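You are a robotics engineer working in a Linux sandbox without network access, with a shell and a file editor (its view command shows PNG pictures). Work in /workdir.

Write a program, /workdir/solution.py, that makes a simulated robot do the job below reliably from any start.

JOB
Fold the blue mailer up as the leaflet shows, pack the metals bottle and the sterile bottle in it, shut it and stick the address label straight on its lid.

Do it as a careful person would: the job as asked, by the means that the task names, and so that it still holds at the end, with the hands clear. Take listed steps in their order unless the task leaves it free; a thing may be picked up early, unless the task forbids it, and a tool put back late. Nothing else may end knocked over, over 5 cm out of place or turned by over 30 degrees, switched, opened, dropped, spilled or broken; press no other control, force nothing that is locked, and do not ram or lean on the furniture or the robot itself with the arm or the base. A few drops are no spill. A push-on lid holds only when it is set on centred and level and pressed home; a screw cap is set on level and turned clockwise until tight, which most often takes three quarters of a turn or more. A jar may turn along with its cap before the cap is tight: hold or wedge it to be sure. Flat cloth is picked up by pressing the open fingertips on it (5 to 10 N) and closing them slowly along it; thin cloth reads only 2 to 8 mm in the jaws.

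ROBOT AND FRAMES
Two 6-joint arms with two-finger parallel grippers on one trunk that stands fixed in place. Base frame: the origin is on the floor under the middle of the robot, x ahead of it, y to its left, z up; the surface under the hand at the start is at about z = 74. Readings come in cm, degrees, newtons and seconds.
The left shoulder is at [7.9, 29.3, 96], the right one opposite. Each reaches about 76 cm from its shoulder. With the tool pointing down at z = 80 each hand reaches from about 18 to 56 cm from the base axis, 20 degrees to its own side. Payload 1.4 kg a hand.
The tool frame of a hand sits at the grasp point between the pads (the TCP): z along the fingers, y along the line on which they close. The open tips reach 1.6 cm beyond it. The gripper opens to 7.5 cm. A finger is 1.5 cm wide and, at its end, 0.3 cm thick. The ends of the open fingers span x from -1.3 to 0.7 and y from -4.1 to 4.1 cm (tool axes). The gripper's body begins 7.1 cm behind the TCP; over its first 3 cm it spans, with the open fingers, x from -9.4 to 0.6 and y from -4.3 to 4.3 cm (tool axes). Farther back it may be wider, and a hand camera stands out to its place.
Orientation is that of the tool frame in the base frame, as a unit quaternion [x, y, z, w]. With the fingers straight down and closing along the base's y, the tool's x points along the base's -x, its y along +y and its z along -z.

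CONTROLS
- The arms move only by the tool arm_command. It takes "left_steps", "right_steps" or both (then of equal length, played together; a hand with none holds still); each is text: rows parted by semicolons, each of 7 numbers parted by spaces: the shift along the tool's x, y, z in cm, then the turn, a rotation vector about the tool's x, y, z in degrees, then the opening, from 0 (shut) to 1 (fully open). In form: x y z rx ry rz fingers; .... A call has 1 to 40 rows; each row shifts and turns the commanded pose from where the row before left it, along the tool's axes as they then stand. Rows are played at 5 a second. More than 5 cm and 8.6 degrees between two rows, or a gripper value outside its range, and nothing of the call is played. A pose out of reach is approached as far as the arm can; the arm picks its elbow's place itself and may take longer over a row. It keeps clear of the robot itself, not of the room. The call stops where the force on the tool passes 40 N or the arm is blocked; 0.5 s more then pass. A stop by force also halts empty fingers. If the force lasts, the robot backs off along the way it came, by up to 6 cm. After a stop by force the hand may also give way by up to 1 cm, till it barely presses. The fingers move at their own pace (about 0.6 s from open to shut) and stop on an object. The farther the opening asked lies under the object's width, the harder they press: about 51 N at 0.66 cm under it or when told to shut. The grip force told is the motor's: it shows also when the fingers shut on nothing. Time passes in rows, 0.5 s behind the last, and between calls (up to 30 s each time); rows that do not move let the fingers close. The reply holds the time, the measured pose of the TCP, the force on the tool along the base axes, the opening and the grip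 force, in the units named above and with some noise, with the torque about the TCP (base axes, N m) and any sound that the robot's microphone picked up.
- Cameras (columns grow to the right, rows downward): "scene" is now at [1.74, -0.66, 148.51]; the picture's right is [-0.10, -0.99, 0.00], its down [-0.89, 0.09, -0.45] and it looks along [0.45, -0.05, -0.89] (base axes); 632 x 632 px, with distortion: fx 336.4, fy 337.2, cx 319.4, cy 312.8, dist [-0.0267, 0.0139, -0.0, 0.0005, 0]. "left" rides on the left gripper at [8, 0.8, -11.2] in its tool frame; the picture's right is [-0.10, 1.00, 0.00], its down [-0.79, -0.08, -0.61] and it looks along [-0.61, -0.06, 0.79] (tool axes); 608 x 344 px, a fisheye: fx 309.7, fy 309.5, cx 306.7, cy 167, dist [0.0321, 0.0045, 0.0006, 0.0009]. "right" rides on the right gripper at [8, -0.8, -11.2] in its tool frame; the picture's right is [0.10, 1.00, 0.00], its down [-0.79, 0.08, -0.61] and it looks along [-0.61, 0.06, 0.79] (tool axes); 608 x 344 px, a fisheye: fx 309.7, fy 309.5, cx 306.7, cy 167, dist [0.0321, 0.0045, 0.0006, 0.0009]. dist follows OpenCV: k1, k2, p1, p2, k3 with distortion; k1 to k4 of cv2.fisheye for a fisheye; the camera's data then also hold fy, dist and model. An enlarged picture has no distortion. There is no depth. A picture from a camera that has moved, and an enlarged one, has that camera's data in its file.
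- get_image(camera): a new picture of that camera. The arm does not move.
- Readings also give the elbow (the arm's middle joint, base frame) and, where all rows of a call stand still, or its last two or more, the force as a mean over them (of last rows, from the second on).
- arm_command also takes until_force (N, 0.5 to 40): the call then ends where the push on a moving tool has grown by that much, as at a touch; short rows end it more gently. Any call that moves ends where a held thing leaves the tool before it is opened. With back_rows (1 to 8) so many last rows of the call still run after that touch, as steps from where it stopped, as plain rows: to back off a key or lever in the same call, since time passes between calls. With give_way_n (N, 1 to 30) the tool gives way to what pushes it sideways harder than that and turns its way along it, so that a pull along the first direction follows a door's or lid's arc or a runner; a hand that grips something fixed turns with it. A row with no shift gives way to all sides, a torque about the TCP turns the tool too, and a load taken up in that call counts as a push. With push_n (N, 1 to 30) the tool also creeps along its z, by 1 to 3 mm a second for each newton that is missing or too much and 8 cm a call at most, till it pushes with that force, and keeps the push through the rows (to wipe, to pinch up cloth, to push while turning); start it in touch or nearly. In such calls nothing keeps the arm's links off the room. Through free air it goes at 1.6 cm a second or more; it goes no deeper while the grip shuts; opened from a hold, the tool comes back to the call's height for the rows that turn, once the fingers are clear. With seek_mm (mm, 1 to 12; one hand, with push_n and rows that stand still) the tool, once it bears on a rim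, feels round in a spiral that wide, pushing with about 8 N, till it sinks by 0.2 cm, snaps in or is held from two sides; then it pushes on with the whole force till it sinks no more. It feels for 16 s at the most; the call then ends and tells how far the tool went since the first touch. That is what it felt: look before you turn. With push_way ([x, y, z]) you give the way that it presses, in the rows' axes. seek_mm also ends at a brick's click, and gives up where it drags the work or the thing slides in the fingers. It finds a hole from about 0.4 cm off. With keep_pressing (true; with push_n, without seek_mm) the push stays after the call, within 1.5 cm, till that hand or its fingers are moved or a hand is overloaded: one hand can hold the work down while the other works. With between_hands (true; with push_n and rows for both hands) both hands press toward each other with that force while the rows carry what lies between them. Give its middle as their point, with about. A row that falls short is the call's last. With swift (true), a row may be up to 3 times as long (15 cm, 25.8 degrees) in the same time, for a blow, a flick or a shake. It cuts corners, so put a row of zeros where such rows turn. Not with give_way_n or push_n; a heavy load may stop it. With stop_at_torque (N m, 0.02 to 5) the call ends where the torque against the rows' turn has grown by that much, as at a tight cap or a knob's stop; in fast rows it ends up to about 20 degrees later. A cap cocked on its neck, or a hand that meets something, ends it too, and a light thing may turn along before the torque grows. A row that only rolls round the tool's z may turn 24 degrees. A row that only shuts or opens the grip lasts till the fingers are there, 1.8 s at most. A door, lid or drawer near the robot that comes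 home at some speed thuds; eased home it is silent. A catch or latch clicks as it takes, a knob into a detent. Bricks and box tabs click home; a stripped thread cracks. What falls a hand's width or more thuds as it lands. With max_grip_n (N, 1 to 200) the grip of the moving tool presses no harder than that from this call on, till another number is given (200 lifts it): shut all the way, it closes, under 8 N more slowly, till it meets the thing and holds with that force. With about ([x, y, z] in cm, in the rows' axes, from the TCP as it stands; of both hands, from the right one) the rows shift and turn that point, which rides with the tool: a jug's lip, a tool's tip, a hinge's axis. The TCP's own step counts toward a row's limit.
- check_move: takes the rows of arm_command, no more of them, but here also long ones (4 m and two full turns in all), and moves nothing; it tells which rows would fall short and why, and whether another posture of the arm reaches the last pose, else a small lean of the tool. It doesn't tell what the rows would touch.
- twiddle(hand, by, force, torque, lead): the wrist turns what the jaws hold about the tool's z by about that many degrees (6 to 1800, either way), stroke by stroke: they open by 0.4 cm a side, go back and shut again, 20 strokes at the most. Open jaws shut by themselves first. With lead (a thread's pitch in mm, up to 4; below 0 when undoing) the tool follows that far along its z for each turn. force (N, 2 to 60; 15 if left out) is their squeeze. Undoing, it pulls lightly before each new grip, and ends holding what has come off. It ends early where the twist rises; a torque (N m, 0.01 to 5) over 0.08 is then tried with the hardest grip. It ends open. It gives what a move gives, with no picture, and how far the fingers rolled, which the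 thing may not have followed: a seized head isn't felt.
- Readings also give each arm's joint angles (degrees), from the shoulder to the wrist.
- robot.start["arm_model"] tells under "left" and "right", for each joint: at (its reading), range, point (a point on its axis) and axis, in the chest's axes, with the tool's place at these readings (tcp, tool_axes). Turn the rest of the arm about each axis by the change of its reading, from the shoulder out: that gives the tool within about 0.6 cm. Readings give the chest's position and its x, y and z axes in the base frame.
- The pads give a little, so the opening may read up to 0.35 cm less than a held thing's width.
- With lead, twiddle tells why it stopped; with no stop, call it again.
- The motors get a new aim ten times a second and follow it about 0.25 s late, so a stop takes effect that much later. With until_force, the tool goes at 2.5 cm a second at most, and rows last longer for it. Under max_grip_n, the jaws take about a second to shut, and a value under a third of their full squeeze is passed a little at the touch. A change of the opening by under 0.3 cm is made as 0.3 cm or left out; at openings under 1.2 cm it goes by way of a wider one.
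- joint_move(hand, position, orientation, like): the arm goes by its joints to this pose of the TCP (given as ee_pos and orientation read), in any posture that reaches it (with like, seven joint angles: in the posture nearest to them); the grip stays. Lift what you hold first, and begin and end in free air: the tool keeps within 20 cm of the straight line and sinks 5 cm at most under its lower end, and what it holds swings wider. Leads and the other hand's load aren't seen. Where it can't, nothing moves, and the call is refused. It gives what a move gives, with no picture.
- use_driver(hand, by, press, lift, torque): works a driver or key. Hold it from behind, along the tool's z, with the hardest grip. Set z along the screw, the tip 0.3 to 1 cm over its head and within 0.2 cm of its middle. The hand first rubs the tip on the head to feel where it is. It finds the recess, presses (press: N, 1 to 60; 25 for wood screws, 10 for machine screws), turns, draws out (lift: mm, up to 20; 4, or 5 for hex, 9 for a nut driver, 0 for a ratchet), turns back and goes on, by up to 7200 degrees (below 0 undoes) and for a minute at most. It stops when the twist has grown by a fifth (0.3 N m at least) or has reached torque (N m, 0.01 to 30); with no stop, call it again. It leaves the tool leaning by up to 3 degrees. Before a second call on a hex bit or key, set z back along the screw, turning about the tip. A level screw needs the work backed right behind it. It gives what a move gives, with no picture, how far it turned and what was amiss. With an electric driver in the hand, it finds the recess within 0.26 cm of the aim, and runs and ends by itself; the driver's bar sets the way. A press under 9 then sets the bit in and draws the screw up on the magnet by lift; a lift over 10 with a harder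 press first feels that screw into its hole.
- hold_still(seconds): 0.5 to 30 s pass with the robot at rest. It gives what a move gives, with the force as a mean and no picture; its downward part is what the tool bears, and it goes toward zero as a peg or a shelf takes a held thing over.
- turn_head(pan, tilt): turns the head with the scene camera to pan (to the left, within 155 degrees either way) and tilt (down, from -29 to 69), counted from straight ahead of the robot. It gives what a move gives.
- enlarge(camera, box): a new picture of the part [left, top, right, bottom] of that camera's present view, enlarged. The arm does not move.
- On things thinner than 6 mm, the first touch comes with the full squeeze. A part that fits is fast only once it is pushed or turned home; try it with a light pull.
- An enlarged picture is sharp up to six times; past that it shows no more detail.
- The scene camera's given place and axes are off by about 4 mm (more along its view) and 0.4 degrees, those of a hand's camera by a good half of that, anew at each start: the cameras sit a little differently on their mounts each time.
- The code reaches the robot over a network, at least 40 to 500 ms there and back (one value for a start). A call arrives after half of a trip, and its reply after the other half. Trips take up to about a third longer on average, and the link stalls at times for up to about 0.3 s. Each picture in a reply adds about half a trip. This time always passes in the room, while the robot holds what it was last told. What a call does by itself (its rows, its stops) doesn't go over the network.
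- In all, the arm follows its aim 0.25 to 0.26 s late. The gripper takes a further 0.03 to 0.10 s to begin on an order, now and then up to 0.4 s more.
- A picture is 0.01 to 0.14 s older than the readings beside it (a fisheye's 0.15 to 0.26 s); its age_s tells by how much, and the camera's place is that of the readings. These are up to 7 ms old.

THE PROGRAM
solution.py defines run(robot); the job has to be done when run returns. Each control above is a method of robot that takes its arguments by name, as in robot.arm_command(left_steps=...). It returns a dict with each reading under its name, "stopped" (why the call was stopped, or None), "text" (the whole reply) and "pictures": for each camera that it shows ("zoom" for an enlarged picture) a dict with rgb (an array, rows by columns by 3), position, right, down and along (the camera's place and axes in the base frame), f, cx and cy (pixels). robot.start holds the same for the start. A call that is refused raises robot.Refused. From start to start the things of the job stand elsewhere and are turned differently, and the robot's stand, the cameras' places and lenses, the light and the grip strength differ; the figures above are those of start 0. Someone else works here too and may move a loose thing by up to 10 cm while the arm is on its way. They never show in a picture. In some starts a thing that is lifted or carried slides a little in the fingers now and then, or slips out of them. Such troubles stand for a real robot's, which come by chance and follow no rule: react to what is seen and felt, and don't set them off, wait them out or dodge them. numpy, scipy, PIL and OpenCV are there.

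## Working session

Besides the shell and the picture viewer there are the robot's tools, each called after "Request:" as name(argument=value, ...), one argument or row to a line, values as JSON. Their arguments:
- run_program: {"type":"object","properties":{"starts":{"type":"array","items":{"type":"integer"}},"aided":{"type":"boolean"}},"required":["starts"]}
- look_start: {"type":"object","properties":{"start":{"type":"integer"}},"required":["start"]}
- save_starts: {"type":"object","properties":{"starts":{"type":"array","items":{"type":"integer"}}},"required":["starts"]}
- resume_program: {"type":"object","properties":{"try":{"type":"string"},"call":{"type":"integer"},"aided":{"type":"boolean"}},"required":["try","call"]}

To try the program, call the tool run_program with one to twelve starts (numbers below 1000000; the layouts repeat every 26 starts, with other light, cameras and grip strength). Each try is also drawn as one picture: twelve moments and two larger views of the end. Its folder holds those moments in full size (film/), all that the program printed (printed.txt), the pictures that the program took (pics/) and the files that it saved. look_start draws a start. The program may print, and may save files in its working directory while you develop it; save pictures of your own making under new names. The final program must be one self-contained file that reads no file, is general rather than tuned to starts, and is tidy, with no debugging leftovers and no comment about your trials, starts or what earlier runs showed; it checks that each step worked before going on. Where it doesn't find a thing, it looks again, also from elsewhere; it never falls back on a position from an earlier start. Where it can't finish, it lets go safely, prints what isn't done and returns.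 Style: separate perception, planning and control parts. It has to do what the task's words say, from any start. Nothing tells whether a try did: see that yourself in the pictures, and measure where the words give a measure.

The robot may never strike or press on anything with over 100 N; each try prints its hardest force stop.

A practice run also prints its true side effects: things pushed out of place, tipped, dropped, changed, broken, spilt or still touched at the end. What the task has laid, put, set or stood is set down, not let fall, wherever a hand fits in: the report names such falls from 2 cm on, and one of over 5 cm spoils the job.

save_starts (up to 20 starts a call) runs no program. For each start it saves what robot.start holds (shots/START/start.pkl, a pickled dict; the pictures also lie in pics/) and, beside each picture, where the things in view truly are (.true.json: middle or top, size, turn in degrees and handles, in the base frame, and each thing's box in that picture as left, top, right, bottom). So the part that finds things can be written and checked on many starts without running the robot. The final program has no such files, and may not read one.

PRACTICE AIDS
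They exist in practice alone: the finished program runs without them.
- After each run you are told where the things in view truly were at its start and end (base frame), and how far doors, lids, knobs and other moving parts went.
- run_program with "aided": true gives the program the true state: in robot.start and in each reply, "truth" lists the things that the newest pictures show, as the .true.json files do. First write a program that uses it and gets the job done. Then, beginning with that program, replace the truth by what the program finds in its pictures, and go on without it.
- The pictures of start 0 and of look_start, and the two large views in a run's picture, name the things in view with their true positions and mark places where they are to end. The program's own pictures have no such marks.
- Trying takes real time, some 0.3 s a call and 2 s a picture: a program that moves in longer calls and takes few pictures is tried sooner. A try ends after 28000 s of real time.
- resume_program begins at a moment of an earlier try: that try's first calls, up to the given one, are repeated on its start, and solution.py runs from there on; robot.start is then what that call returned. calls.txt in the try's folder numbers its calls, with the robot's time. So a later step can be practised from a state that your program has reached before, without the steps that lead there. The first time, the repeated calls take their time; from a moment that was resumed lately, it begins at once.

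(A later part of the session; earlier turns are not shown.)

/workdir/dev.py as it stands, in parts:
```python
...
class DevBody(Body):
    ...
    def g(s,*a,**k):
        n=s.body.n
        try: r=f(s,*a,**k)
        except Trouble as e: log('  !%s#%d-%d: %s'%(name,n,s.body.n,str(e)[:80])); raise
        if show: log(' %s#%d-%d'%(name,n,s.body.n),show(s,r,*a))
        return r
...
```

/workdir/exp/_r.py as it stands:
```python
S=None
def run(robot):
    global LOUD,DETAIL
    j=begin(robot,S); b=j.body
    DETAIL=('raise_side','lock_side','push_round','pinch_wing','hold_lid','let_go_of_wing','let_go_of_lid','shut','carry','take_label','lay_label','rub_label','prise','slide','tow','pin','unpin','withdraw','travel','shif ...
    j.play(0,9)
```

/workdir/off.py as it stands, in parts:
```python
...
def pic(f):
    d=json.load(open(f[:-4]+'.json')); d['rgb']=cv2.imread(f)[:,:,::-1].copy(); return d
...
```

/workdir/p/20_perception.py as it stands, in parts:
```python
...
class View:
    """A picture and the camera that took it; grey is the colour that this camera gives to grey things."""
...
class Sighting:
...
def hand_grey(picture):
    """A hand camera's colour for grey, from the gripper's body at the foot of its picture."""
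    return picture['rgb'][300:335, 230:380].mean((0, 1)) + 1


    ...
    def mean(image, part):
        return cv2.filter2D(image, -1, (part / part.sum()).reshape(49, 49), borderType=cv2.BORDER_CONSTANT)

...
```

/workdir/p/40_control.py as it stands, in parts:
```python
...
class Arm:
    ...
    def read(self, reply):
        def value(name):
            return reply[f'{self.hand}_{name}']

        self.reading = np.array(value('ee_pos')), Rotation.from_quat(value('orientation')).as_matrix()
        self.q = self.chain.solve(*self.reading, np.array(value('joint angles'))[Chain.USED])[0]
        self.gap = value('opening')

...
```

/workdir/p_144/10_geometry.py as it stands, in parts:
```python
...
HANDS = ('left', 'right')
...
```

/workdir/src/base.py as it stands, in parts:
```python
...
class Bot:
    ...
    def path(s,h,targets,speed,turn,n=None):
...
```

```bash
cd /workdir && sed -n 1,200p p/20_perception.py
```

```text
# ======================================================================================================
# Perception
# ======================================================================================================

class View:
    """A picture and the camera that took it; grey is the colour that this camera gives to grey things."""

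    BLUE = 0.2

    def __init__(self, picture, grey=np.ones(3), mount_error=np.zeros(6)):
        self.rgb = picture['rgb'] * (grey.mean() / grey)
        self.focal = np.array([picture['f'], picture.get('fy', picture['f'])])
        self.centre = np.array([picture['cx'], picture['cy']])
        self.model, self.dist = picture.get('model'), picture.get('dist')
        axes = np.column_stack([picture['right'], picture['down'], picture['along']])
        self.given = np.array(picture['position'], float), Rotation.from_matrix(axes).as_matrix()
        self.pose = self.corrected(mount_error)
        self.smooth = cv2.GaussianBlur(self.rgb.astype(np.float32), (0, 0), 1.0)
        red, _, blue = self.smooth.transpose(2, 0, 1)
        self.blueness = (blue - red) / (blue + red + 12)
        self.brightness = self.smooth.mean(2)

    def corrected(self, error):
        """The camera's pose after a shift and a turn along its own axes."""
        position, axes = self.given
        return position + axes @ error[:3], axes @ turn_of(error[3:])

    def project(self, points, pose=None):
        position, axes = pose or self.pose
        local = (np.asarray(points, float) - position) @ axes
        across, depth, k = local[..., :2], local[..., 2:], self.dist
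        if self.model == 'fisheye':
            radius = np.linalg.norm(across, axis=-1, keepdims=True) + 1e-9
            angle = np.arctan2(radius, depth)
            flat = across / radius * angle * np.polyval([*k[3::-1], 1], angle ** 2)
        else:
            flat = across / np.maximum(depth, 1e-3)
            if self.model:
                square = np.minimum((flat ** 2).sum(-1, keepdims=True), 4)
                tangential = np.array([k[3], k[2]])
                flat = (flat * (np.polyval([k[4], k[1], k[0], 1], square) + 2 * (flat @ tangential)[..., None])
                        + tangential * square)
        return flat * self.focal + self.centre

    @staticmethod
    def sample(image, pixels, outside=np.nan):
        return map_coordinates(image, [pixels[..., 1], pixels[..., 0]], order=1, cval=outside)

    def from_above(self, corner, size, step, height=TABLE):
        """The picture on a level plane, indexed by x and y, and the point that each of its pixels shows."""
        x, y = np.meshgrid(*(corner[i] + np.arange(0, size[i], step) for i in (0, 1)), indexing='ij')
        points = np.dstack([x, y, np.full_like(x, height)])
        return cv2.remap(self.smooth, self.project(points).astype(np.float32), None, cv2.INTER_LINEAR), points


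class Rim:
    """The points on the mailer's outlines that a camera sees, and the way out of the card at each."""

    STEP = 0.5

    def __init__(self, view, mailer, pose=None, names=PANELS):
        self.view, self.pose = view, pose or view.pose
        parts = [(name, *self._outline(name)) for name in names]
        self.names = np.concatenate([[name] * len(flat) for name, flat, _, _ in parts])
        self.flat, along, self.cut = (np.concatenate([part[i] for part in parts]) for i in (1, 2, 3))
        points = self.points(mailer)
        pixels = view.project(points, self.pose)
        tangent = view.project(self.points(mailer, self.flat + 0.05 * along), self.pose) - pixels
        self.length = np.linalg.norm(tangent, axis=1) + 1e-9
        normal = tangent[:, ::-1] * (1, -1) / self.length[:, None]
        beyond = self.points(mailer, self.flat + 0.3 * along[:, ::-1] * (1, -1))
        self.normal = normal * np.sign(((view.project(beyond, self.pose) - pixels) * normal).sum(1))[:, None]
        self.length /= np.median(self.length)
        self.pixels = pixels
        inside = np.all((pixels > 3) & (pixels < np.array(view.rgb.shape[1::-1]) - 4), axis=1)
        nearer = mailer.first_hit(self.pose[0], points) < 1 - 0.25 / np.linalg.norm(points - self.pose[0], axis=1)
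        self.on_silhouette = np.isinf(mailer.first_hit(self.pose[0], beyond))
        self.keep(inside & ~nearer & (self.length > 0.25))

    @staticmethod
    @functools.cache
    def _outline(name):
        """Points round a flat panel, anticlockwise, with the outline's direction and whether it is a cut edge."""
        corners = np.array(PANELS[name][3], float)
        corners = corners[::int(np.sign(cv2.contourArea(corners.astype(np.float32), oriented=True)))]
        points, along = [], []
        for a, b in zip(corners, np.roll(corners, -1, 0)):
            count = int(np.linalg.norm(b - a) / Rim.STEP)
            points += [a + (b - a) * (i + 0.5) / count for i in range(count)]
            along += [unit(b - a)] * count
        points, along = np.array(points).reshape(-1, 2), np.array(along).reshape(-1, 2)
        neighbour = panel_at(points + 0.12 * along[:, ::-1] * (1, -1))
        joined = [i for i, other in enumerate(PANELS)
                  if name == PANELS[other][0] or other == PANELS[name][0] or {name, other} == {'base', 'back'}]
        return points, along, ~np.isin(neighbour, joined)

    def keep(self, chosen):
        for field in ('names', 'flat', 'cut', 'length', 'normal', 'pixels', 'on_silhouette'):
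            setattr(self, field, getattr(self, field)[chosen])

    def points(self, mailer, flat=None):
        """The points in the base frame, each on that face of the card which is turned to the camera."""
        flat = self.flat if flat is None else flat
        points = np.empty((len(flat), 3))
        for name in set(self.names):
            own = self.names == name
            normal = mailer.axes @ mailer.normal(name)
            points[own] = mailer.placed(name, flat[own])
            points[own] += normal * CARD / 2 * np.sign(normal @ (self.pose[0] - points[own][0]))
        return points

    def match_silhouette(self, reach):
        """Keeps the points of the silhouette near which the blue ends in the picture, and notes where."""
        self.keep(self.on_silhouette)
        offsets = np.arange(-reach - 3, reach + 3.01, 0.5)
        lines = self.pixels[:, None] + self.normal[:, None] * offsets[:, None]
        blue, bright = (View.sample(image, lines) for image in (self.view.blueness, self.view.brightness))
        fall = np.nan_to_num(blue[:, 4:-8] - blue[:, 8:-4])
        rows, best = np.arange(len(lines)), np.clip(fall.argmax(1), 1, fall.shape[1] - 2)
        before, peak, after = (fall[rows, best + i] for i in (-1, 0, 1))
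        fraction = np.clip((before - after) / np.minimum(2 * (before - 2 * peak + after), -1e-6), -1, 1)
        self.pixels = self.pixels + self.normal * (offsets[best + 6] + fraction / 2)[:, None]
        found = ((peak > 0.08) & (blue[rows, best] > View.BLUE) & (blue[rows, best + 12] < View.BLUE)
                 & (bright[rows, best + 12] > bright[rows, best]))
        self.keep(found)
        return found.mean() if len(found) else 0.0

    def misfit(self, points, pose):
        """How many pixels each point lies outside its match."""
        return ((self.view.project(points, pose) - self.pixels) * self.normal).sum(1)


def robust(misfits, scale=1.0):
    """Residuals whose squares grow only slowly for outliers."""
    return np.sign(misfits) * np.sqrt(np.log1p((misfits / scale) ** 2))


def shrunk(image, scale):
    return cv2.resize(image.astype(np.float32), None, fx=scale, fy=scale, interpolation=cv2.INTER_AREA)


class MailerFinder:
    """Fits the mailer's place and its crease angles to one picture of the head camera.

    Other blue is given as the points on the table's plane that it covers in the picture; these count for nothing.
    """

    def __init__(self, view, other_blue):
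        self.view = view
        self.shrink = 1.0
        self.blue = self.counted = None
        self.clear = np.ones(view.blueness.shape, np.uint8)
        for pixel in view.project(other_blue, view.given).astype(int).tolist():
            cv2.circle(self.clear, pixel, int(view.focal[0] / 180) + 1, 0, -1)
        logs = np.log(view.smooth + 8)
        self.gradient = np.dstack([cv2.Sobel(logs, -1, *order, scale=1 / 8) for order in ((1, 0), (0, 1))])

    def _prepare(self, mailer, cell, anywhere=False):
        """Makes a small picture of the blue patches at the mailer, with pixels of about that many cm."""
        distance = np.linalg.norm(mailer.origin - self.view.pose[0])
        self.shrink = min(1.0, distance / self.view.focal[0] / cell)
        blue = cv2.morphologyEx((self.view.blueness > View.BLUE).astype(np.uint8), cv2.MORPH_OPEN, np.ones((3, 3)))
        outlines, _ = cv2.findContours(cv2.morphologyEx(blue, cv2.MORPH_CLOSE, np.ones((9, 9))), cv2.RETR_EXTERNAL,
                                       cv2.CHAIN_APPROX_SIMPLE)
        drawn = cv2.convexHull(self.view.project(mailer.cloud()).astype(np.int32))
        patches = [line for line in outlines if cv2.contourArea(line) > 15 * (self.view.focal[0] / distance) ** 2
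                   and (anywhere or cv2.intersectConvexConvex(drawn, cv2.convexHull(line))[0] > cv2.contourArea(line) / 4)]
        self.blue = shrunk(cv2.drawContours(0 * blue, patches, -1, 1, -1) * self.clear, self.shrink)
        self.counted = shrunk(self.clear, self.shrink)

    def silhouette(self, mailer):
        picture = np.zeros(self.blue.shape, np.uint8)
        for name in PANELS:
            corners = (self.view.project(mailer.outline(name)) + 0.5) * self.shrink - 0.5
            cv2.fillPoly(picture, [np.round(corners * 16).astype(np.int32)], 1, shift=4)
        return picture * self.counted

    def overlap(self, mailer):
        drawn = self.silhouette(mailer)
        return np.minimum(drawn, self.blue).sum() / max(1.0, np.maximum(drawn, self.blue).sum())

    def stray(self, mailer):
        """The share of the blue that lies well outside the mailer; hands that hide some of it add nothing."""
        self._prepare(mailer, 0.3)
        return (self.blue * (1 - cv2.dilate(self.silhouette(mailer), np.ones((9, 9))))).sum() / max(1.0, self.blue.sum())

    def _shifted_onto_blue(self, mailer, reach):
        pad = int(reach * self.shrink * self.view.focal[0] / np.linalg.norm(mailer.origin - self.view.pose[0])) + 1
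        fits = cv2.matchTemplate(np.pad(self.blue, pad), self.silhouette(mailer), cv2.TM_CCORR)
        shift = (np.array(cv2.minMaxLoc(fits)[3]) - pad) / self.shrink
        pixels = self.view.project(mailer.origin + np.array([0 * X, X, Y]))
        move = np.linalg.solve((pixels[1:] - pixels[0]).T, shift)
        return mailer.moved(*(mailer.origin[:2] + move), mailer.yaw)

    def search(self, guess, reach, turn):
        """The place within that reach and turn of a guess where the mailer covers the blue best."""
        self._prepare(guess, 0.6, anywhere=True)
        turned = [guess.moved(*guess.origin[:2], guess.yaw + change) for change in np.arange(-turn, turn + 1, 6)]
```

```bash
cd /workdir && cat > t84.py <<'E'
exec(open('off.py').read())
import warnings; warnings.simplefilter('ignore')
np.set_printoptions(precision=2)
from multiprocessing import Pool
import os
def one(d):
    out=[]
    for cam in HANDS:
        fs=sorted(glob.glob(f'{d}/pics/*_{cam}.png'))
        g0=hand_grey(pic(fs[0])); n0=g0/g0.mean()
        for f in fs[1:]:
            p=pic(f); g=hand_grey(p); r=[]
            for gg in (g,g0,np.ones(3)):
                b=View(p,gg).blueness; top=np.percentile(b,98); r.append(np.median(b[b>top-0.08]))
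            out.append((f,(g[2]-g[0])/(g[2]+g[0]),(g0[2]-g0[0])/(g0[2]+g0[0]),g.mean(),g0.mean(),*r))
    return out
ds={}
for d in sorted(glob.glob('runs/1[1-4]*_start*')):
    if len(glob.glob(d+'/pics/*_left.png'))>=5 and os.path.exists(d+'/pics/000_left.png'): ds.setdefault(d.split('start')[1],d)
R=sum(Pool(8).map(one,list(ds.values())),[])
A=np.array([r[1:] for r in R])
print(len(R),'cast diff pct',np.percentile(A[:,0]-A[:,1],(0,1,5,50,95,99,100)))
for r in R:
    if abs(r[1]-r[2])>0.07 or (r[5]<0.27 and r[6]>0.2): print(r[0],np.array(r[1:]))
ok=A[:,5]>0.15
for i in (4,5,6): print(np.percentile(A[ok,i],(0,1,5,50,95,99,100)))
E
python t84.py
```

```text
1804 cast diff pct [-0.12 -0.06 -0.04  0.    0.02  0.03  0.05]
runs/116_start7/pics/082_right.png [-0.1   0.01 58.02 53.34  0.39  0.31  0.31]
runs/120_start12/pics/091_right.png [-0.11  0.01 27.8  30.23  0.4   0.3   0.31]
runs/120_start12/pics/116_right.png [-0.07  0.01 38.73 30.23  0.36  0.3   0.31]
runs/124_start11/pics/650_left.png [ 0.01 -0.   30.87 44.51  0.23  0.24  0.24]
runs/124_start24/pics/097_right.png [-0.11 -0.04 61.82 55.56  0.39  0.33  0.3 ]
runs/124_start6/pics/645_left.png [ 0.02  0.01 48.36 45.14  0.19  0.2   0.21]
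runs/127_start111/pics/083_right.png [-0.07  0.01 36.36 36.21  0.38  0.31  0.32]
runs/127_start112/pics/571_left.png [-0.   -0.02 32.84 38.    0.19  0.2   0.19]
runs/130_start125/pics/098_right.png [-0.05  0.05 56.59 37.34  0.39  0.31  0.35]
runs/130_start125/pics/122_right.png [-0.02  0.05 54.23 37.34  0.37  0.31  0.35]
runs/130_start126/pics/355_left.png [-0.04 -0.05 41.22 60.8   0.24  0.25  0.2 ]
runs/130_start127/pics/571_left.png [ 0.    0.01 53.75 66.29  0.25  0.25  0.26]
runs/131_start212/pics/079_right.png [-0.12 -0.03 56.43 62.07  0.38  0.31  0.28]
runs/131_start219/pics/635_left.png [-0.04 -0.05 26.06 51.05  0.25  0.25  0.22]
runs/141_start226/pics/098_right.png [-0.06  0.01 33.69 40.54  0.38  0.32  0.33]
runs/141_start230/pics/628_left.png [-0.03 -0.03 25.7  42.26  0.25  0.25  0.22]
runs/141_start230/pics/648_left.png [-0.04 -0.03 35.56 42.26  0.21  0.2   0.18]
runs/141_start231/pics/353_left.png [ 0.01  0.   35.66 49.38  0.26  0.26  0.27]
runs/144_start240/pics/101_right.png [-0.1  -0.03 43.82 45.14  0.38  0.32  0.3 ]
runs/144_start241/pics/095_right.png [-0.07  0.02 31.96 35.54  0.38  0.31  0.32]
runs/144_start242/pics/560_left.png [ 0.06  0.04 31.69 40.24  0.24  0.25  0.28]
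[0.13 0.28 0.32 0.34 0.43 0.45 0.47]
[0.15 0.29 0.32 0.34 0.42 0.44 0.47]
[0.13 0.2  0.27 0.33 0.42 0.45 0.48]
```

```bash
cd /workdir && cat p/40_control.py && cat p/45_scene.py && cat dev.py 2>/dev/null | head -80; ls; cat r.sh
```

```text
# ======================================================================================================
# Control
# ======================================================================================================

class Stopped(Trouble):
    """The robot stopped a move; the hands that moved no longer press."""


class Arm:
    """One arm: where it truly is, where it is aimed, and the commands that take it there.

    The joints are soft and stick, so each is commanded beyond its goal by its dead band, in the way that it
    moves, and further by the angle that makes the wanted push. The dead band grows with the joint's load.
    """

    BAND_PER_LOAD = np.array([.12, .12, .12, .5, .8, .8])
    TRIM_LIMIT = np.array([1.2, 1.5, 1.5, 5, 5, 3])

    def __init__(self, start, hand):
        self.hand, self.chain, self.errors = hand, Chain(start, hand), Errors()
        self.bands = {1: np.array([.45, .1, .12, .5, .65, .75]), -1: -np.array([.45, .48, .4, .7, .88, .82])}
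        self.lessons = {1: np.ones(6), -1: np.ones(6)}
        self.sense, self.travel, self.band, self.trim, self.torque = np.zeros((5, 6))
        self.read(start)
        self.command, self.goal, self.sent = self.q.copy(), self.q.copy(), self.reading
        self.aim = self.actual.but(gap=min(JAW, self.gap))

    def read(self, reply):
        def value(name):
            return reply[f'{self.hand}_{name}']

        self.reading = np.array(value('ee_pos')), Rotation.from_quat(value('orientation')).as_matrix()
        self.q = self.chain.solve(*self.reading, np.array(value('joint angles'))[Chain.USED])[0]
        self.gap = value('opening')

    def slack(self, q, sense):
        return self.errors.slack(self.chain.load(q) - self.torque, sense)

    @property
    def actual(self):
        p, r = self.chain.pose(self.q + self.slack(self.q, self.sense))
        return Aim(p + TIP * r[:, 2] + self.errors.base, r, self.gap)

    def believe(self, errors):
        self.errors = errors
        self.aim = self.actual.but(gap=self.aim.gap)
        self.goal = self.q.copy()

    def commands(self, way):
        """The pose to command for each aim of a way."""
        poses, turned_at = [], self.goal if self.trim.any() else self.q
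        self.travel = np.zeros(6)
        for aim in way:
            _, axes, jac = self.chain.jacobian(self.goal)
            self.torque = jac.T @ np.r_[aim.push, aim.twist + np.cross(TIP * axes[:, 2], aim.push)] / 100
            slack = self.slack(self.goal, self.sense / 2)
            self.goal = self.chain.solve(aim.tcp - self.errors.base, aim.axes, self.goal + slack)[0] - slack
            step = self.goal - turned_at
            moves = np.abs(step) > 0.06
            sense = np.where(moves, np.sign(step), self.sense)
            self.travel = self.travel * (sense == self.sense) + np.abs(step) * moves
            self.sense, turned_at = sense, np.where(moves, self.goal, turned_at)
            self.band = (self.bands[1] * (sense > 0) + self.bands[-1] * (sense < 0)
                         + sense * self.BAND_PER_LOAD * np.abs(self.chain.load(self.goal) - self.torque))
            lead = self.band - self.errors.backlash * sense / 2 + self.trim + np.degrees(self.torque / Chain.STIFFNESS)
            command = self.goal + lead / max(1, np.linalg.norm(jac[:3] @ np.radians(lead)) / Chain.MOST_LEAD)
            self.command = np.clip(command, self.chain.limits[:, 0] + 0.3, self.chain.limits[:, 1] - 0.3)
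            tcp, axes = self.chain.pose(self.command)
            poses.append((tcp + max(0, -from_trunk(tcp, axes)) * X, axes, aim.gap))
        self.aim = way[-1]
        return poses

    def learn_bands(self, q_before):
        """After a move through free air, the lag of each joint that moved is its dead band."""
        moved = (self.travel > 0.8) & (np.abs(self.q - q_before) > 0.5)
        for sense, band in self.bands.items():
            taught = moved & (self.sense == sense)
            self.lessons[sense] = np.minimum(self.lessons[sense] + taught, 8)
            band += np.clip(self.command - self.q - self.band, -0.6, 0.6) * taught / self.lessons[sense]

    def take_up_lag(self, gain=0.8):
        """Adds what the joints lag behind their goal to the commands that follow."""
        lag = self.goal - self.errors.backlash * self.sense / 2 - self.q
        self.trim = np.clip(self.trim + gain * lag, -self.TRIM_LIMIT, self.TRIM_LIMIT)

    def lost_track(self):
        return np.abs(self.command - self.q - self.band).max() > 3.0

    def way(self, aims, speed, turn, rows):
        """One aim a row from the present aim through the given ones, easing out at the end."""
        way, last = [self.aim], self.aim
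        for aim in aims:
            aim = within_reach(self.chain, aim.with_gap(last.gap) if aim.gap is None else aim)
            count = rows or int(np.ceil(max(np.linalg.norm(aim.tcp - last.tcp) / speed,
                                            np.linalg.norm(rotvec_of(last.axes.T @ aim.axes)) / turn,
                                            np.linalg.norm(aim.push - last.push) / 4, 1) - 1e-6))
            way += [last.toward(aim, (i + 1) / count) for i in range(count)]
            last = aim
        before = Aim(way[-2].tip, way[-2].axes, last.gap, last.push, last.twist)
        size = max(np.linalg.norm(last.tcp - before.tcp) / 0.35, np.linalg.norm(rotvec_of(before.axes.T @ last.axes)))
        parts = (.5, .8, .93) if size > 3 else (.6, .88) if size > 1.5 else ()
        return way[1:-1] + [before.toward(last, part) for part in parts] + [last]


class Body:
    """The robot's two arms and cameras."""

    FULL_GRIP = 200

    def __init__(self, robot):
        self.robot = robot
        self.arms = {hand: Arm(robot.start, hand) for hand in HANDS}
        self.reply = robot.start
        self.head_grey, self.head_error = np.ones(3), np.zeros(6)
        self.head_picture = None
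        self.clicks = 0

    def call(self, control, **arguments):
        self.reply = getattr(self.robot, control)(**arguments)
        self.clicks += sum(line.count('click') for line in self.reply['text'].splitlines() if line.startswith('heard'))
        if 'left_ee_pos' in self.reply:
            for arm in self.arms.values():
                arm.read(self.reply)
        return self.reply

    def turn_head(self, pan, tilt):
        self.call('turn_head', pan=pan, tilt=tilt)
        return self.overview()

    def overview(self):
        self.head_picture = self.call('get_image', camera='scene')['pictures']['scene']
        return self.head_view(self.head_picture)

    def head_view(self, picture):
        return View(picture, self.head_grey, self.head_error)

    def zoom(self, centre, half):
        """An enlarged picture of the head camera that shows so many cm to each side of a point."""
        whole = self.head_view(self.head_picture)
        size = np.array(whole.rgb.shape[1::-1])
        side = min(size.min(), int(2 * half * whole.focal[0] / ((centre - whole.pose[0]) @ whole.pose[1][:, 2])))
        corner = np.clip(whole.project(centre) - side / 2, 0, size - side).astype(int)
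        reply = self.call('enlarge', camera='scene', box=[*corner.tolist(), *(corner + side).tolist()])
        return self.head_view(reply['pictures']['zoom'])

    def hand_view(self, hand):
        """A picture of a hand's camera, placed where the arm's errors say that it truly is."""
        self.call('hold_still', seconds=0.5)
        picture, arm = self.call('get_image', camera=hand)['pictures'][hand], self.arms[hand]
        view = View(picture, hand_grey(picture))
        view.pose = Sighting(view, arm).camera(arm.errors)
        return view

    def move(self, aims, speed=2.0, turn=5.0, rows=None, grip=FULL_GRIP, free=False, trimmed=False, holding=False):
        """Takes each hand through its aims; speed and turn are per row."""
        before = {hand: self.arms[hand].q.copy() for hand in aims}
        for hand in aims:
            self.arms[hand].trim *= trimmed
        poses = {hand: self.arms[hand].commands(self.arms[hand].way(way if isinstance(way, list) else [way],
                                                                    speed, turn, rows))
                 for hand, way in aims.items()}
        self._play(poses, grip, holding)
        if free:
            for hand in aims:
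                arm = self.arms[hand]
                if arm.lost_track():
                    self.reset(hand)
                else:
                    arm.learn_bands(before[hand])

    def reach(self, hand, aims, **options):
        """Takes a hand through aims against a load, and presses on while it lags behind the last."""
        arm = self.arms[hand]
        for way in (aims, aims[-1:] * 2, aims[-1:] * 2):
            self.move({hand: way}, trimmed=True, **options)
            arm.take_up_lag(0.6)
            if np.linalg.norm(arm.actual.tip - arm.aim.tip) < 0.6:
                break

    def follow(self, hand, aims, lead=2, braced=False, **options):
        """Takes a hand along aims against a load, never aiming far ahead of where it has got to.

        If braced, the other hand, which holds the work, pushes back; gives the aim that relaxes it.
        """
        arm, reached, aimed = self.arms[hand], 0, -1
        holding = {OTHER[hand]: self.arms[OTHER[hand]].aim} if braced else {}
        tips = np.array([aim.tip for aim in aims])
        for _ in range(len(aims) // lead + 6):
            aimed, first = min(max(aimed, reached + lead), len(aims) - 1), max(aimed, reached - 1) + 1
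            way = aims[min(first, aimed):aimed + 1]
            self.move({hand: way} | {other: [held.against(aim) for aim in way] for other, held in holding.items()},
                      trimmed=True, **options)
            reached = int(np.linalg.norm(tips - arm.actual.tip, axis=1).argmin())
            if reached == len(aims) - 1:
                break
            if reached > aimed + 2:
                arm.trim *= 0
            else:
                arm.take_up_lag()
        return holding

    def reset(self, hand):
        """Commands the arm's present pose outright, so that the robot's aim is known again."""
        arm = self.arms[hand]
        pose = arm.reading
        try:
            self.call('joint_move', hand=hand, position=pose[0].tolist(),
                      orientation=Rotation.from_matrix(pose[1]).as_quat().tolist())
        except self.robot.Refused:
            pose = arm.chain.pose(arm.q + arm.band)
        arm.sent, arm.command = pose, arm.chain.solve(*pose, arm.q)[0]
        arm.believe(arm.errors)

    def _in_step(self, poses):
        """The hands' poses as lists of equal length, with steps that are too long divided."""
        rows, last = {hand: [] for hand in poses}, {hand: self.arms[hand].sent for hand in poses}
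        for i in range(max(map(len, poses.values()))):
            goal = {hand: way[min(i, len(way) - 1)] for hand, way in poses.items()}
            turn = {hand: rotvec_of(last[hand][1].T @ goal[hand][1]) for hand in poses}
            count = 1 + int(max(max(np.linalg.norm(goal[hand][0] - last[hand][0]) / 4.8,
                                    np.linalg.norm(turn[hand]) / 8.3) for hand in poses))
            for hand in poses:
                (p, r), (end, _, gap) = last[hand][:2], goal[hand]
                rows[hand] += [(p + (end - p) * k / count, r @ turn_of(turn[hand] * k / count), gap)
                               for k in range(1, count + 1)]
            last = goal
        return rows

    def _play(self, poses, grip, holding):
        """Plays the poses. The robot also stops where mere card slips out of the jaws; from there the move goes on."""
        while any(poses.values()):
            rows, steps = self._in_step(poses), {}
            for hand, way in rows.items():
                arm, text = self.arms[hand], []
                for p, r, gap in way[:40]:
                    at, axes = arm.sent
                    numbers = [*axes.T @ (p - at), *rotvec_of(axes.T @ r), np.clip(gap / JAW, 0, 1)]
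                    text.append(' '.join(f'{number:.4f}' for number in numbers))
                    arm.sent = p, r
                steps[hand + '_steps'] = ';'.join(text)
            stopped, played = self.call('arm_command', max_grip_n=grip, **steps)['stopped'], 40
            if stopped and (holding or 'left the tool' not in stopped):
                self._take_stop(rows)
                raise Stopped(stopped)
            if stopped:
                played = min(int(stopped.split()[3]), len(way) - 1)
                rows |= {hand: [(*arm.sent, arm.aim.gap)] * len(way) for hand, arm in self.arms.items() if hand not in rows}
                for arm in self.arms.values():
                    arm.sent = arm.reading
            poses = {hand: way[played:] for hand, way in rows.items()}

    def _take_stop(self, moved):
        """After a stop both arms are aimed where they are; a hand that held the work down presses again."""
        pushes = {hand: arm.aim.push for hand, arm in self.arms.items() if hand not in moved}
        for arm in self.arms.values():
            arm.sent, arm.command = arm.reading, arm.q.copy()
            arm.believe(arm.errors)
        for hand, push in pushes.items():
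            if push.any():
                self.move({hand: self.arms[hand].aim.but(push=push)})


class Scene:
    """What the cameras have told of the mailer and of the things round it."""

    def __init__(self, body):
        self.body, self.mailer, self.bench = body, Mailer(42, 0, FACING), Bench()
        self.other_blue, self.locked = np.zeros((0, 3)), set()

    def finder(self, view):
        return MailerFinder(view, self.other_blue)

    def close_up(self):
        cloud = self.mailer.cloud()
        return self.body.zoom((cloud.min(0) + cloud.max(0)) / 2, 27)

    def look(self, ranges=None, guesses=({},)):
        """Brings the mailer up to date; ranges gives the angles that creases may have, and guesses their likely ones."""
        finder, guesses = self.finder(self.close_up()), [self.mailer.folded(angles) for angles in guesses]
        if 5 < self.mailer.angles['base'] + self.mailer.angles['back'] < 65:
            guesses = [guess.resting_on(name) for guess in guesses for name in ('base', 'back')]
        self.mailer, overlap = max((finder.fit(guess, ranges or {}, self.locked) for guess in guesses), key=lambda fit: fit[1])
        return overlap

    def label_near(self, guess, height, slope=0.0):
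        return fit_label(self.body.zoom(guess.world(height * Z), 12), guess, height, slope)

    def has_moved(self):
        return self.finder(self.close_up()).stray(self.mailer) > 0.1

    def check_unmoved(self):
        if self.has_moved():
            raise Trouble('the mailer is no longer where it was')

    def find(self, view, name):
        """Looks for a thing in a wide view, and then closely at each place where it may be; tells whether it was found."""
        if name == 'mailer':
            self.mailer = self.finder(view).search(self.mailer, 35, 180)
            return self.look() > 0.85
        if name == 'label':
            fits = (self.label_near(guess, FEEDER_TOP) for guess in spot_labels(view, self.bench.edge))
        else:
            fits = (fit_bottle(self.body.zoom(guess.origin, 12), name, guess) for guess in spot_bottles(view, name))
        found = next(filter(None, itertools.islice(fits, 3)), None)
        if found and name == 'label':
            self.bench.feeder = found
        elif found:
            self.bench.bottles[name] = found
        return bool(found)

    def survey_bench(self, view):
        self.body.head_grey = head_grey(view)
        view = self.body.overview()
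        self.bench.edge = table_edge(view)
        self.bench.leaflet, self.other_blue = find_leaflet(view)

    def calibrate_head(self):
        view = self.close_up()
        self.body.head_error = fit_head(view, self.mailer)
        view.pose = view.corrected(self.body.head_error)
        self.mailer = self.finder(view).refine(self.mailer, {})


# ---- dev harness ----
import re,pickle,json,time,traceback
np.set_printoptions(precision=1,suppress=True,linewidth=190)
NAMES={'front wall':'front','back wall':'back','lid':'lid','tuck flap':'tuck'}
for _h in HANDS: NAMES|={_h+' front ear':_h+' front ear',_h+' back ear':_h+' back ear',_h+' outer wall':_h+' outer',_h+' wall top':_h+' top',_h+' inner wall':_h+' inner',_h+' lid wing':_h+' wing'}
ab=lambda k:''.join(w[0] for w in k.split()).upper() if ' ' in k else k
LOG=[]
def log(*a):
    LOG.append(' '.join(map(str,a)))
    with open('log.txt','a') as f: f.write(LOG[-1]+'\n')
    if LOUD: print(LOG[-1])
LOUD=False; DETAIL=(); LIMIT=9999
class Limit(BaseException): pass
_read=Arm.read
def dev_read(s,r): _read(s,r); s.grip=r[s.hand+'_finger_force']; s.force=np.array(r[s.hand+'_wrist_force'])
Arm.read=dev_read
class DevBody(Body):
    chk=False; joints=False; snap=(); split=0; n0=0
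    def __init__(s,robot,n=0):
        Body.__init__(s,robot); s.truth={}; s.n=n; s.note(robot.start)
    def note(s,r):
        for t in r.get('truth',[]): t['n']=s.n; s.truth[t['name'].replace('blue mailer ','')]=t
        T=s.truth
        if T.get('blue mailer',{}).get('n')!=s.n and all(T.get(k,{}).get('n')==s.n and T[k]['now']>80 for k in ('left wall top','right wall top')):
            l,r=(np.array(T[k]['centre']) for k in ('left wall top','right wall top')); T['blue mailer']=dict(centre=((l+r)/2).round(1).tolist(),yaw=round(np.degrees(np.arctan2(*(r-l)[1::-1]))),tilt=0,n=s.n)
    def call(s,c,**a):
        if s.n>=s.n0+LIMIT: raise Limit
        if c=='arm_command' and s.split and any(f.name in DETAIL for f in traceback.extract_stack()):
            R={k:v.split(';') for k,v in a.items() if k.endswith('steps')}; n=len(next(iter(R.values())))
            if n>s.split+2:
                r=s.call(c,**(a|{k:';'.join(v[:s.split]) for k,v in R.items()}))
                if r['stopped']: return r
                r=s.call(c,**(a|{k:';'.join(v[s.split:]) for k,v in R.items()}))
                if r['stopped']: w=r['stopped'].split(); w[3]=str(int(w[3])+s.split); r['stopped']=' '.join(w)
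                return r
        if c=='arm_command' and s.chk:
            t=s.robot.check_move(**{k:v for k,v in a.items() if k.endswith('steps')})['text']; s.n+=1
            if 'fall short' in t: log('  SHORT',s.n,re.sub(r'row [\d, ]+ \(','(',t)[:150])
        s.n+=1; r=Body.call(s,c,**a); s.note(r)
        if r.get('stopped'): log('  STOP',s.n,r['stopped'][:110])
        h=[l for l in r.get('text','').split('\n') if l.startswith('heard')]
        if h: log('  SOUND',s.n,h[0][:100])
        if c=='arm_command' and any(f.name in DETAIL for f in traceback.extract_stack()):
            s.job.note()
            for k in s.snap:
                cv2.imwrite('snap%04d_%s.png'%(s.n,k),s.robot.get_image(camera=k)['pictures'][k]['rgb'][:,:,::-1])
            s.n+=len(s.snap)
            if s.joints:
                for h,m in s.arms.items():
                    if h+'_steps' in a: log('       aim',s.job.mailer.local(m.aim.tip).round(1),'push',m.aim.push@s.job.mailer.axes,'q',m.q.round(),'lag',m.goal-m.q,'trim',m.trim,'off %.1f %.0f'%(np.linalg.norm(m.sent[0]-m.reading[0]),np.linalg.norm(rotvec_of(m.sent[1].T@m.reading[1]))),a[h+'_steps'].count(';')+1)
        return r
    def reset(s,h):
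        a=s.arms[h]; log('  RESET',s.n,h,(a.command-a.q-a.band).round(1)); Body.reset(s,h)
    def true(s):
        m=s.truth.get('blue mailer')
        return m and Mailer(*m['centre'][:2],m['yaw'],{NAMES[k]:t['now'] for k,t in s.truth.items() if k in NAMES})
_look=Scene.look
def dev_look(s,ranges=None,guesses=({},)):
    g=s.mailer; ov=_look(s,ranges,guesses); b=s.body; T=b.true(); m=s.mailer; T=T and (T.resting_on('back') if m.angles['base']>3 else T); ranges=ranges or {}
    stale={NAMES[k] for k,t in b.truth.items() if k in NAMES and t['n']!=b.n}
    pickle.dump(dict(pic={k:v for k,v in b.reply['pictures']['zoom'].items()},he=b.head_error,ob=s.other_blue,guess=(*g.origin[:2],g.yaw,g.angles),ranges=ranges,guesses=guesses,true=T and (*T.origin[:2],T.yaw,T.angles),stale=stale),open('look%04d.pkl'%b.n,'wb'))
    if T: log(' look#%d (%.1f %.1f %.0f)d%s%+.0f ov%.2f'%(b.n,*m.origin[:2],wrap(m.yaw),(m.origin-T.origin)[:2].round(1),wrap(m.yaw-T.yaw),ov),' '.join('%s=%.0f%s%s'%(ab(k),T.angles[k],'?'*(k in stale),'(%.0f)'%m.angles[k] if abs(m.angles[k]-T.angles[k])>4 else '') for k in PANELS if abs(m.angles[k]-T.angles[k])>8 and k not in stale or (k in ranges and max(abs(T.angles[k]),abs(m.angles[k]))>1.5)))
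    else: log(' look#%d (%.1f %.1f %.0f) ov%.2f'%(b.n,*m.origin[:2],wrap(m.yaw),ov),' '.join('%s=%.0f'%(ab(k),m.angles[k]) for k in ranges))
    b.job.save(); return ov
Scene.look=dev_look
_stray=MailerFinder.stray
def dev_stray(s,m):
    r=_stray(s,m)
    if r>.03: log('  stray %.2f'%r)
    return r
MailerFinder.stray=dev_stray
_find=Scene.find
def dev_find(s,view,name):
    ok=_find(s,view,name)
    if name!='mailer':
        f=s.bench.feeder if name=='label' else s.bench.bottles.get(name); t=s.body.truth.get('address label' if name=='label' else name)
        log(' find#%d'%s.body.n,name[:7],f.pose.round() if ok else 'NOT FOUND',*(('d',f.origin[:2]-t['centre'][:2],round(wrap(f.yaw-t['yaw']))) if ok and t else ()))
        s.body.job.save()
D.pkl
__pycache__
a.txt
b.sh
b.txt
cal.txt
calres.pkl
chk.py
dev.py
devtools.py
dj.sh
dl.sh
dt.sh
e.py
e1.py
e118.py
e119.py
e119b.py
e120.py
e128.py
e142.py
e145.py
e2.py
e3.py
e4.py
e5.py
e6.py
e7.py
ed.py
exp
full.sh
geo.py
lay.py
ld.py
lg.sh
lk.py
m.py
mont.py
near.py
off.py
p
p_109
p_115
p_117
p_120
p_124
p_127
p_130
p_131
p_141
p_144
p_old
pics
r.sh
rect.py
runs
self.pkl
sheet.py
shots
snaps.py
solution.py
src
start0
t1.py
t10.py
t11.py
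t12.py
t13.py
t14.py
t15.py
t16.py
t17.py
t18.py
t19.py
t2.py
t20.py
t21.py
t22.py
t23.py
t24.py
t25.py
t26.py
t27.py
t28.py
t3.py
t30.py
t31.py
t32.py
t33.py
t4.py
t40.py
t41.py
t42.py
t43.py
t44.py
t45.py
t46.py
t5.py
t50.py
t51.py
t52.py
t53.py
t54.py
t55.py
t56.py
t57.py
t58.py
t6.py
t60.py
t61.py
t62.py
t7.py
t70.py
t71.py
t72.py
t73.py
t74.py
t75.py
t8.py
t80.py
t81.py
t82.py
t83.py
t84.py
t9.py
v
v.png
#!/bin/bash
# r.sh first last [run call] [python lines run before play]
S=None; [ -n "$3" ] && S=$(sed 's/null/None/g' $(ls -d runs/$3*|head -1)/state$(printf %04d $4).json)
printf 'S=%s\ndef run(robot):\n    global LOUD,DETAIL\n    j=begin(robot,S); b=j.body\n    %s\n    j.play(%s,%s)\n' "$S" "${5:-pass}" $1 $2 > exp/_r.py; ./b.sh exp/_r.py
```

```bash
cd /workdir && sed -n 80,200p dev.py; cat m.py; cat b.sh; awk 'length>132{print FILENAME": "FNR": "length}' p/*.py
```

```text
        s.body.job.save()
    return ok
Scene.find=dev_find
_near=Scene.label_near
def dev_near(s,g,h,slope=0.):
    f=_near(s,g,h,slope); t=s.body.truth.get('address label'); T=s.body.true()
    log(' label#%d'%s.body.n,'exp',g.pose,round(h,1),'seen',f and f.pose,*(('true',t['centre'],t['yaw'],t.get('tilt'),'?'*(t['n']!=s.body.n),'on box',T.local(t['centre']),round(wrap(t['yaw']-T.yaw))) if t and T else ())); return f
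Scene.label_near=dev_near
_side=Hands.look_from_side
def dev_side(s):
    _side(s); b=s.body; m=s.scene.mailer; T=b.truth
    pickle.dump(dict(pic=b.reply['pictures'],m=(*m.pose,m.angles)),open('side%04d.pkl'%b.n,'wb'))
    log(' side#%d'%b.n,*['%s=%s%s(%.0f)'%(ab(NAMES[k]),round(T[k]['now']) if k in T else '-','?'*(T.get(k,{}).get('n')!=b.n),m.angles[NAMES[k]]) for k in ('lid','tuck flap')]); b.job.save()
Hands.look_from_side=dev_side
def _traced(cls,name,show):
    f=getattr(cls,name)
    def g(s,*a,**k):
        n=s.body.n
        try: r=f(s,*a,**k)
        except Trouble as e: log('  !%s#%d-%d: %s'%(name,n,s.body.n,str(e)[:80])); raise
        if show: log(' %s#%d-%d'%(name,n,s.body.n),show(s,r,*a))
        return r
    setattr(cls,name,g)
for _n,_f in dict(calibrate=lambda s,r,h:'%s %.2f %s %s'%(h,r,s.arms[h].errors.offset,s.arms[h].errors.base),slide=lambda s,r,st,p,f:'%d/%d -> %s'%(len(next(iter(st.values()))),len(p),s.scene.mailer.pose.round()),
    shift=lambda s,r,p:'-> %s'%p[-1].pose.round(),tow=lambda s,r,h,p:'%s -> %s'%(h,p[-1].pose.round()),prise=lambda s,r,p,t,a:'%s %.1f %d'%(p.hand,t,a),push_round=lambda s,r,f,h,e=0:'%s %s %.1f'%(h,f.panel,e),raise_side=None,lock_side=lambda s,r,w,c:'%s clicks %d'%(w.hand,s.body.clicks),
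    carry=lambda s,r,n,p:'%s %s %s -> %s'%(n[:7],p.hand,p.grip,p.goal.pose.round()),shut=lambda s,r,h:h,pin=None,pinch_wing=lambda s,r,h:'%s %.2f/%.0f'%(h,s.arms[h].gap,s.arms[h].grip),hold_lid=lambda s,r,h:'%s %.2f/%.0f'%(h,s.arms[h].gap,s.arms[h].grip),let_go_of_lid=lambda s,r,h:h,take_label=lambda s,r,g:(g.heading,g.pitch),lay_label=None,touch_off=None).items(): _traced(Hands,_n,_f)
for _n in ('set_aside','make_room'): _traced(Job,_n,None)
_route=Surroundings.route
def dev_route(s,a,b,wanted=2.5):
    r=_route(s,a,b,wanted); c=s.clearance(b); ca=s.clearance(a); m=min(map(s.clearance,r))
    if m<min(ca,c,1.5)-.3 or c<.3: log('  LACK',s.hand,round(m,1),b.tip.round(),round(ca,1),round(c,1))
    return r
Surroundings.route=dev_route
class DevJob(Job):
    on=()
    def __init__(s,b): Job.__init__(s,b); b.job=s
    def save(s):
        b=s.body; m=s.mailer; B=s.bench
        json.dump(dict(E={h:a.errors.values.tolist() for h,a in b.arms.items()},bands={h:[a.bands[1].tolist(),a.bands[-1].tolist()] for h,a in b.arms.items()},hg=b.head_grey.tolist(),he=b.head_error.tolist(),m=[*m.origin[:2],m.yaw,m.angles],
            edge=B.edge,ob=s.scene.other_blue.round(1).tolist(),leaflet=B.leaflet.tolist(),feeder=B.feeder and B.feeder.pose.tolist(),bottles={k:v.pose.tolist() for k,v in B.bottles.items()},gap={h:a.aim.gap for h,a in b.arms.items()},n=b.n),open('state%04d.json'%b.n,'w'),default=float)
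    def load(s,S):
        b=s.body; B=s.bench; b.head_error=np.array(S['he']); s.scene.mailer=Mailer(*S['m'])
        for h in HANDS:
            if s.angles[h+' outer']>80:
                L=['front','back']+[h+' '+k for k in ('outer','top','inner','front ear','back ear')]; s.expect(dict.fromkeys(L,90)); s.scene.locked|=set(L)
        B.edge=S['edge']; B.leaflet=np.reshape(S['leaflet'],(-1,3)); B.feeder=S['feeder'] and Frame(*S['feeder']); B.bottles={k:Frame(*v) for k,v in S['bottles'].items()}
        for h,a in b.arms.items(): a.believe(Errors(S['E'][h])); a.bands={1:np.array(S['bands'][h][0]),-1:np.array(S['bands'][h][1])}; Body.reset(b,h)
        v=b.turn_head(0,62); b.head_grey=np.array(S['hg']) if 'hg' in S else head_grey(v); s.scene.other_blue=np.reshape(S['ob'],(-1,3)) if 'ob' in S else find_leaflet(View(b.head_picture))[1]
    def note(s,t=''):
        m=s.mailer; b=s.body; T=b.true(); st=[f.name for f in traceback.extract_stack() if f.name in DETAIL]
        log('   %d'%b.n,t,*['%s%s%.1f/%.0f <%.0f F%s'%(h[0].upper(),m.local(a.actual.tip).round(1),a.gap,a.grip,np.degrees(np.arctan2(-SIDE[h]*(a.actual.axes[:,2]@m.axes[:,0]),-a.actual.axes[2,2])),(a.force@m.axes).round(0)) for h,a in b.arms.items() if a.actual.tip[2]<90 or (a.actual.tip[2]<99 and abs(m.local(a.actual.tip)[0])<12)],
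            *(['|',m.local(T.origin)[:2].round(1),round(wrap(T.yaw-m.yaw)),*['%s=%.0f%s'%(ab(NAMES[k]),t['now'],'?'*(t['n']!=b.n)) for k,t in sorted(b.truth.items()) if k in NAMES and abs(t['now'])>1.5 and any(o in NAMES[k] for o in s.on)]] if T else []))
    def play(s,first=0,last=99):
        for i,(name,step) in enumerate(s.steps().items()):
            if first<=i<=last:
                t0=time.process_time(); n=s.body.n; log('==',i,name)
                try: step()
                except Trouble as e: print('GAVE UP',i,name,'#%d'%s.body.n,e); log('GAVE UP',e); s.hands.withdraw(); break
                except Exception: print(traceback.format_exc()[-900:]); break
                s.save(); log('   done #%d t%.0f cpu%.0f'%(s.body.n,s.body.reply.get('time',0),time.process_time()-t0))
        else: print('THROUGH #%d'%s.body.n)
def begin(robot,S=None):
    j=DevJob(DevBody(robot,S['n'] if S else 0))
    if S: j.load(S)
    return j
#!/usr/bin/env python3
# m.py 'run:call:first:last[:python]' ...   one solution.py for several resume points, told apart by the robot's time
import sys,glob,json,re,subprocess
out='SPECS=[]\n'
for i,spec in enumerate(sys.argv[1:]):
    run,call,first,last,*code=spec.split(':',4); call=int(call)
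    d=sorted(glob.glob(f'runs/{run}')+glob.glob(f'runs/{run}_*'))[0]
    S=json.load(open(f'{d}/state{call:04d}.json'))
    t=[float(l.split()[1]) for l in open(d+'/calls.txt') if l.split()[0]==str(call)][0]
    out+=f'def spec{i}(j,b):\n    global LOUD,DETAIL,LIMIT\n    {(code or ["pass"])[0]}\n    j.play({first},{last})\nSPECS.append(({t},{S!r},spec{i}))\n'
out+='''def run(robot):
    t,S,f=min(SPECS,key=lambda s:abs(s[0]-robot.start['time']))
    j=begin(robot,S); j.body.n0=j.body.n
    try: f(j,j.body)
    except Limit: print('LIMIT #%d'%j.body.n)
'''
open('exp/_r.py','w').write(out); subprocess.run(['./b.sh','exp/_r.py'])
#!/bin/bash
cat p/[0-9]*.py dev.py "$@" > solution.py; python3 -m py_compile solution.py; date
```

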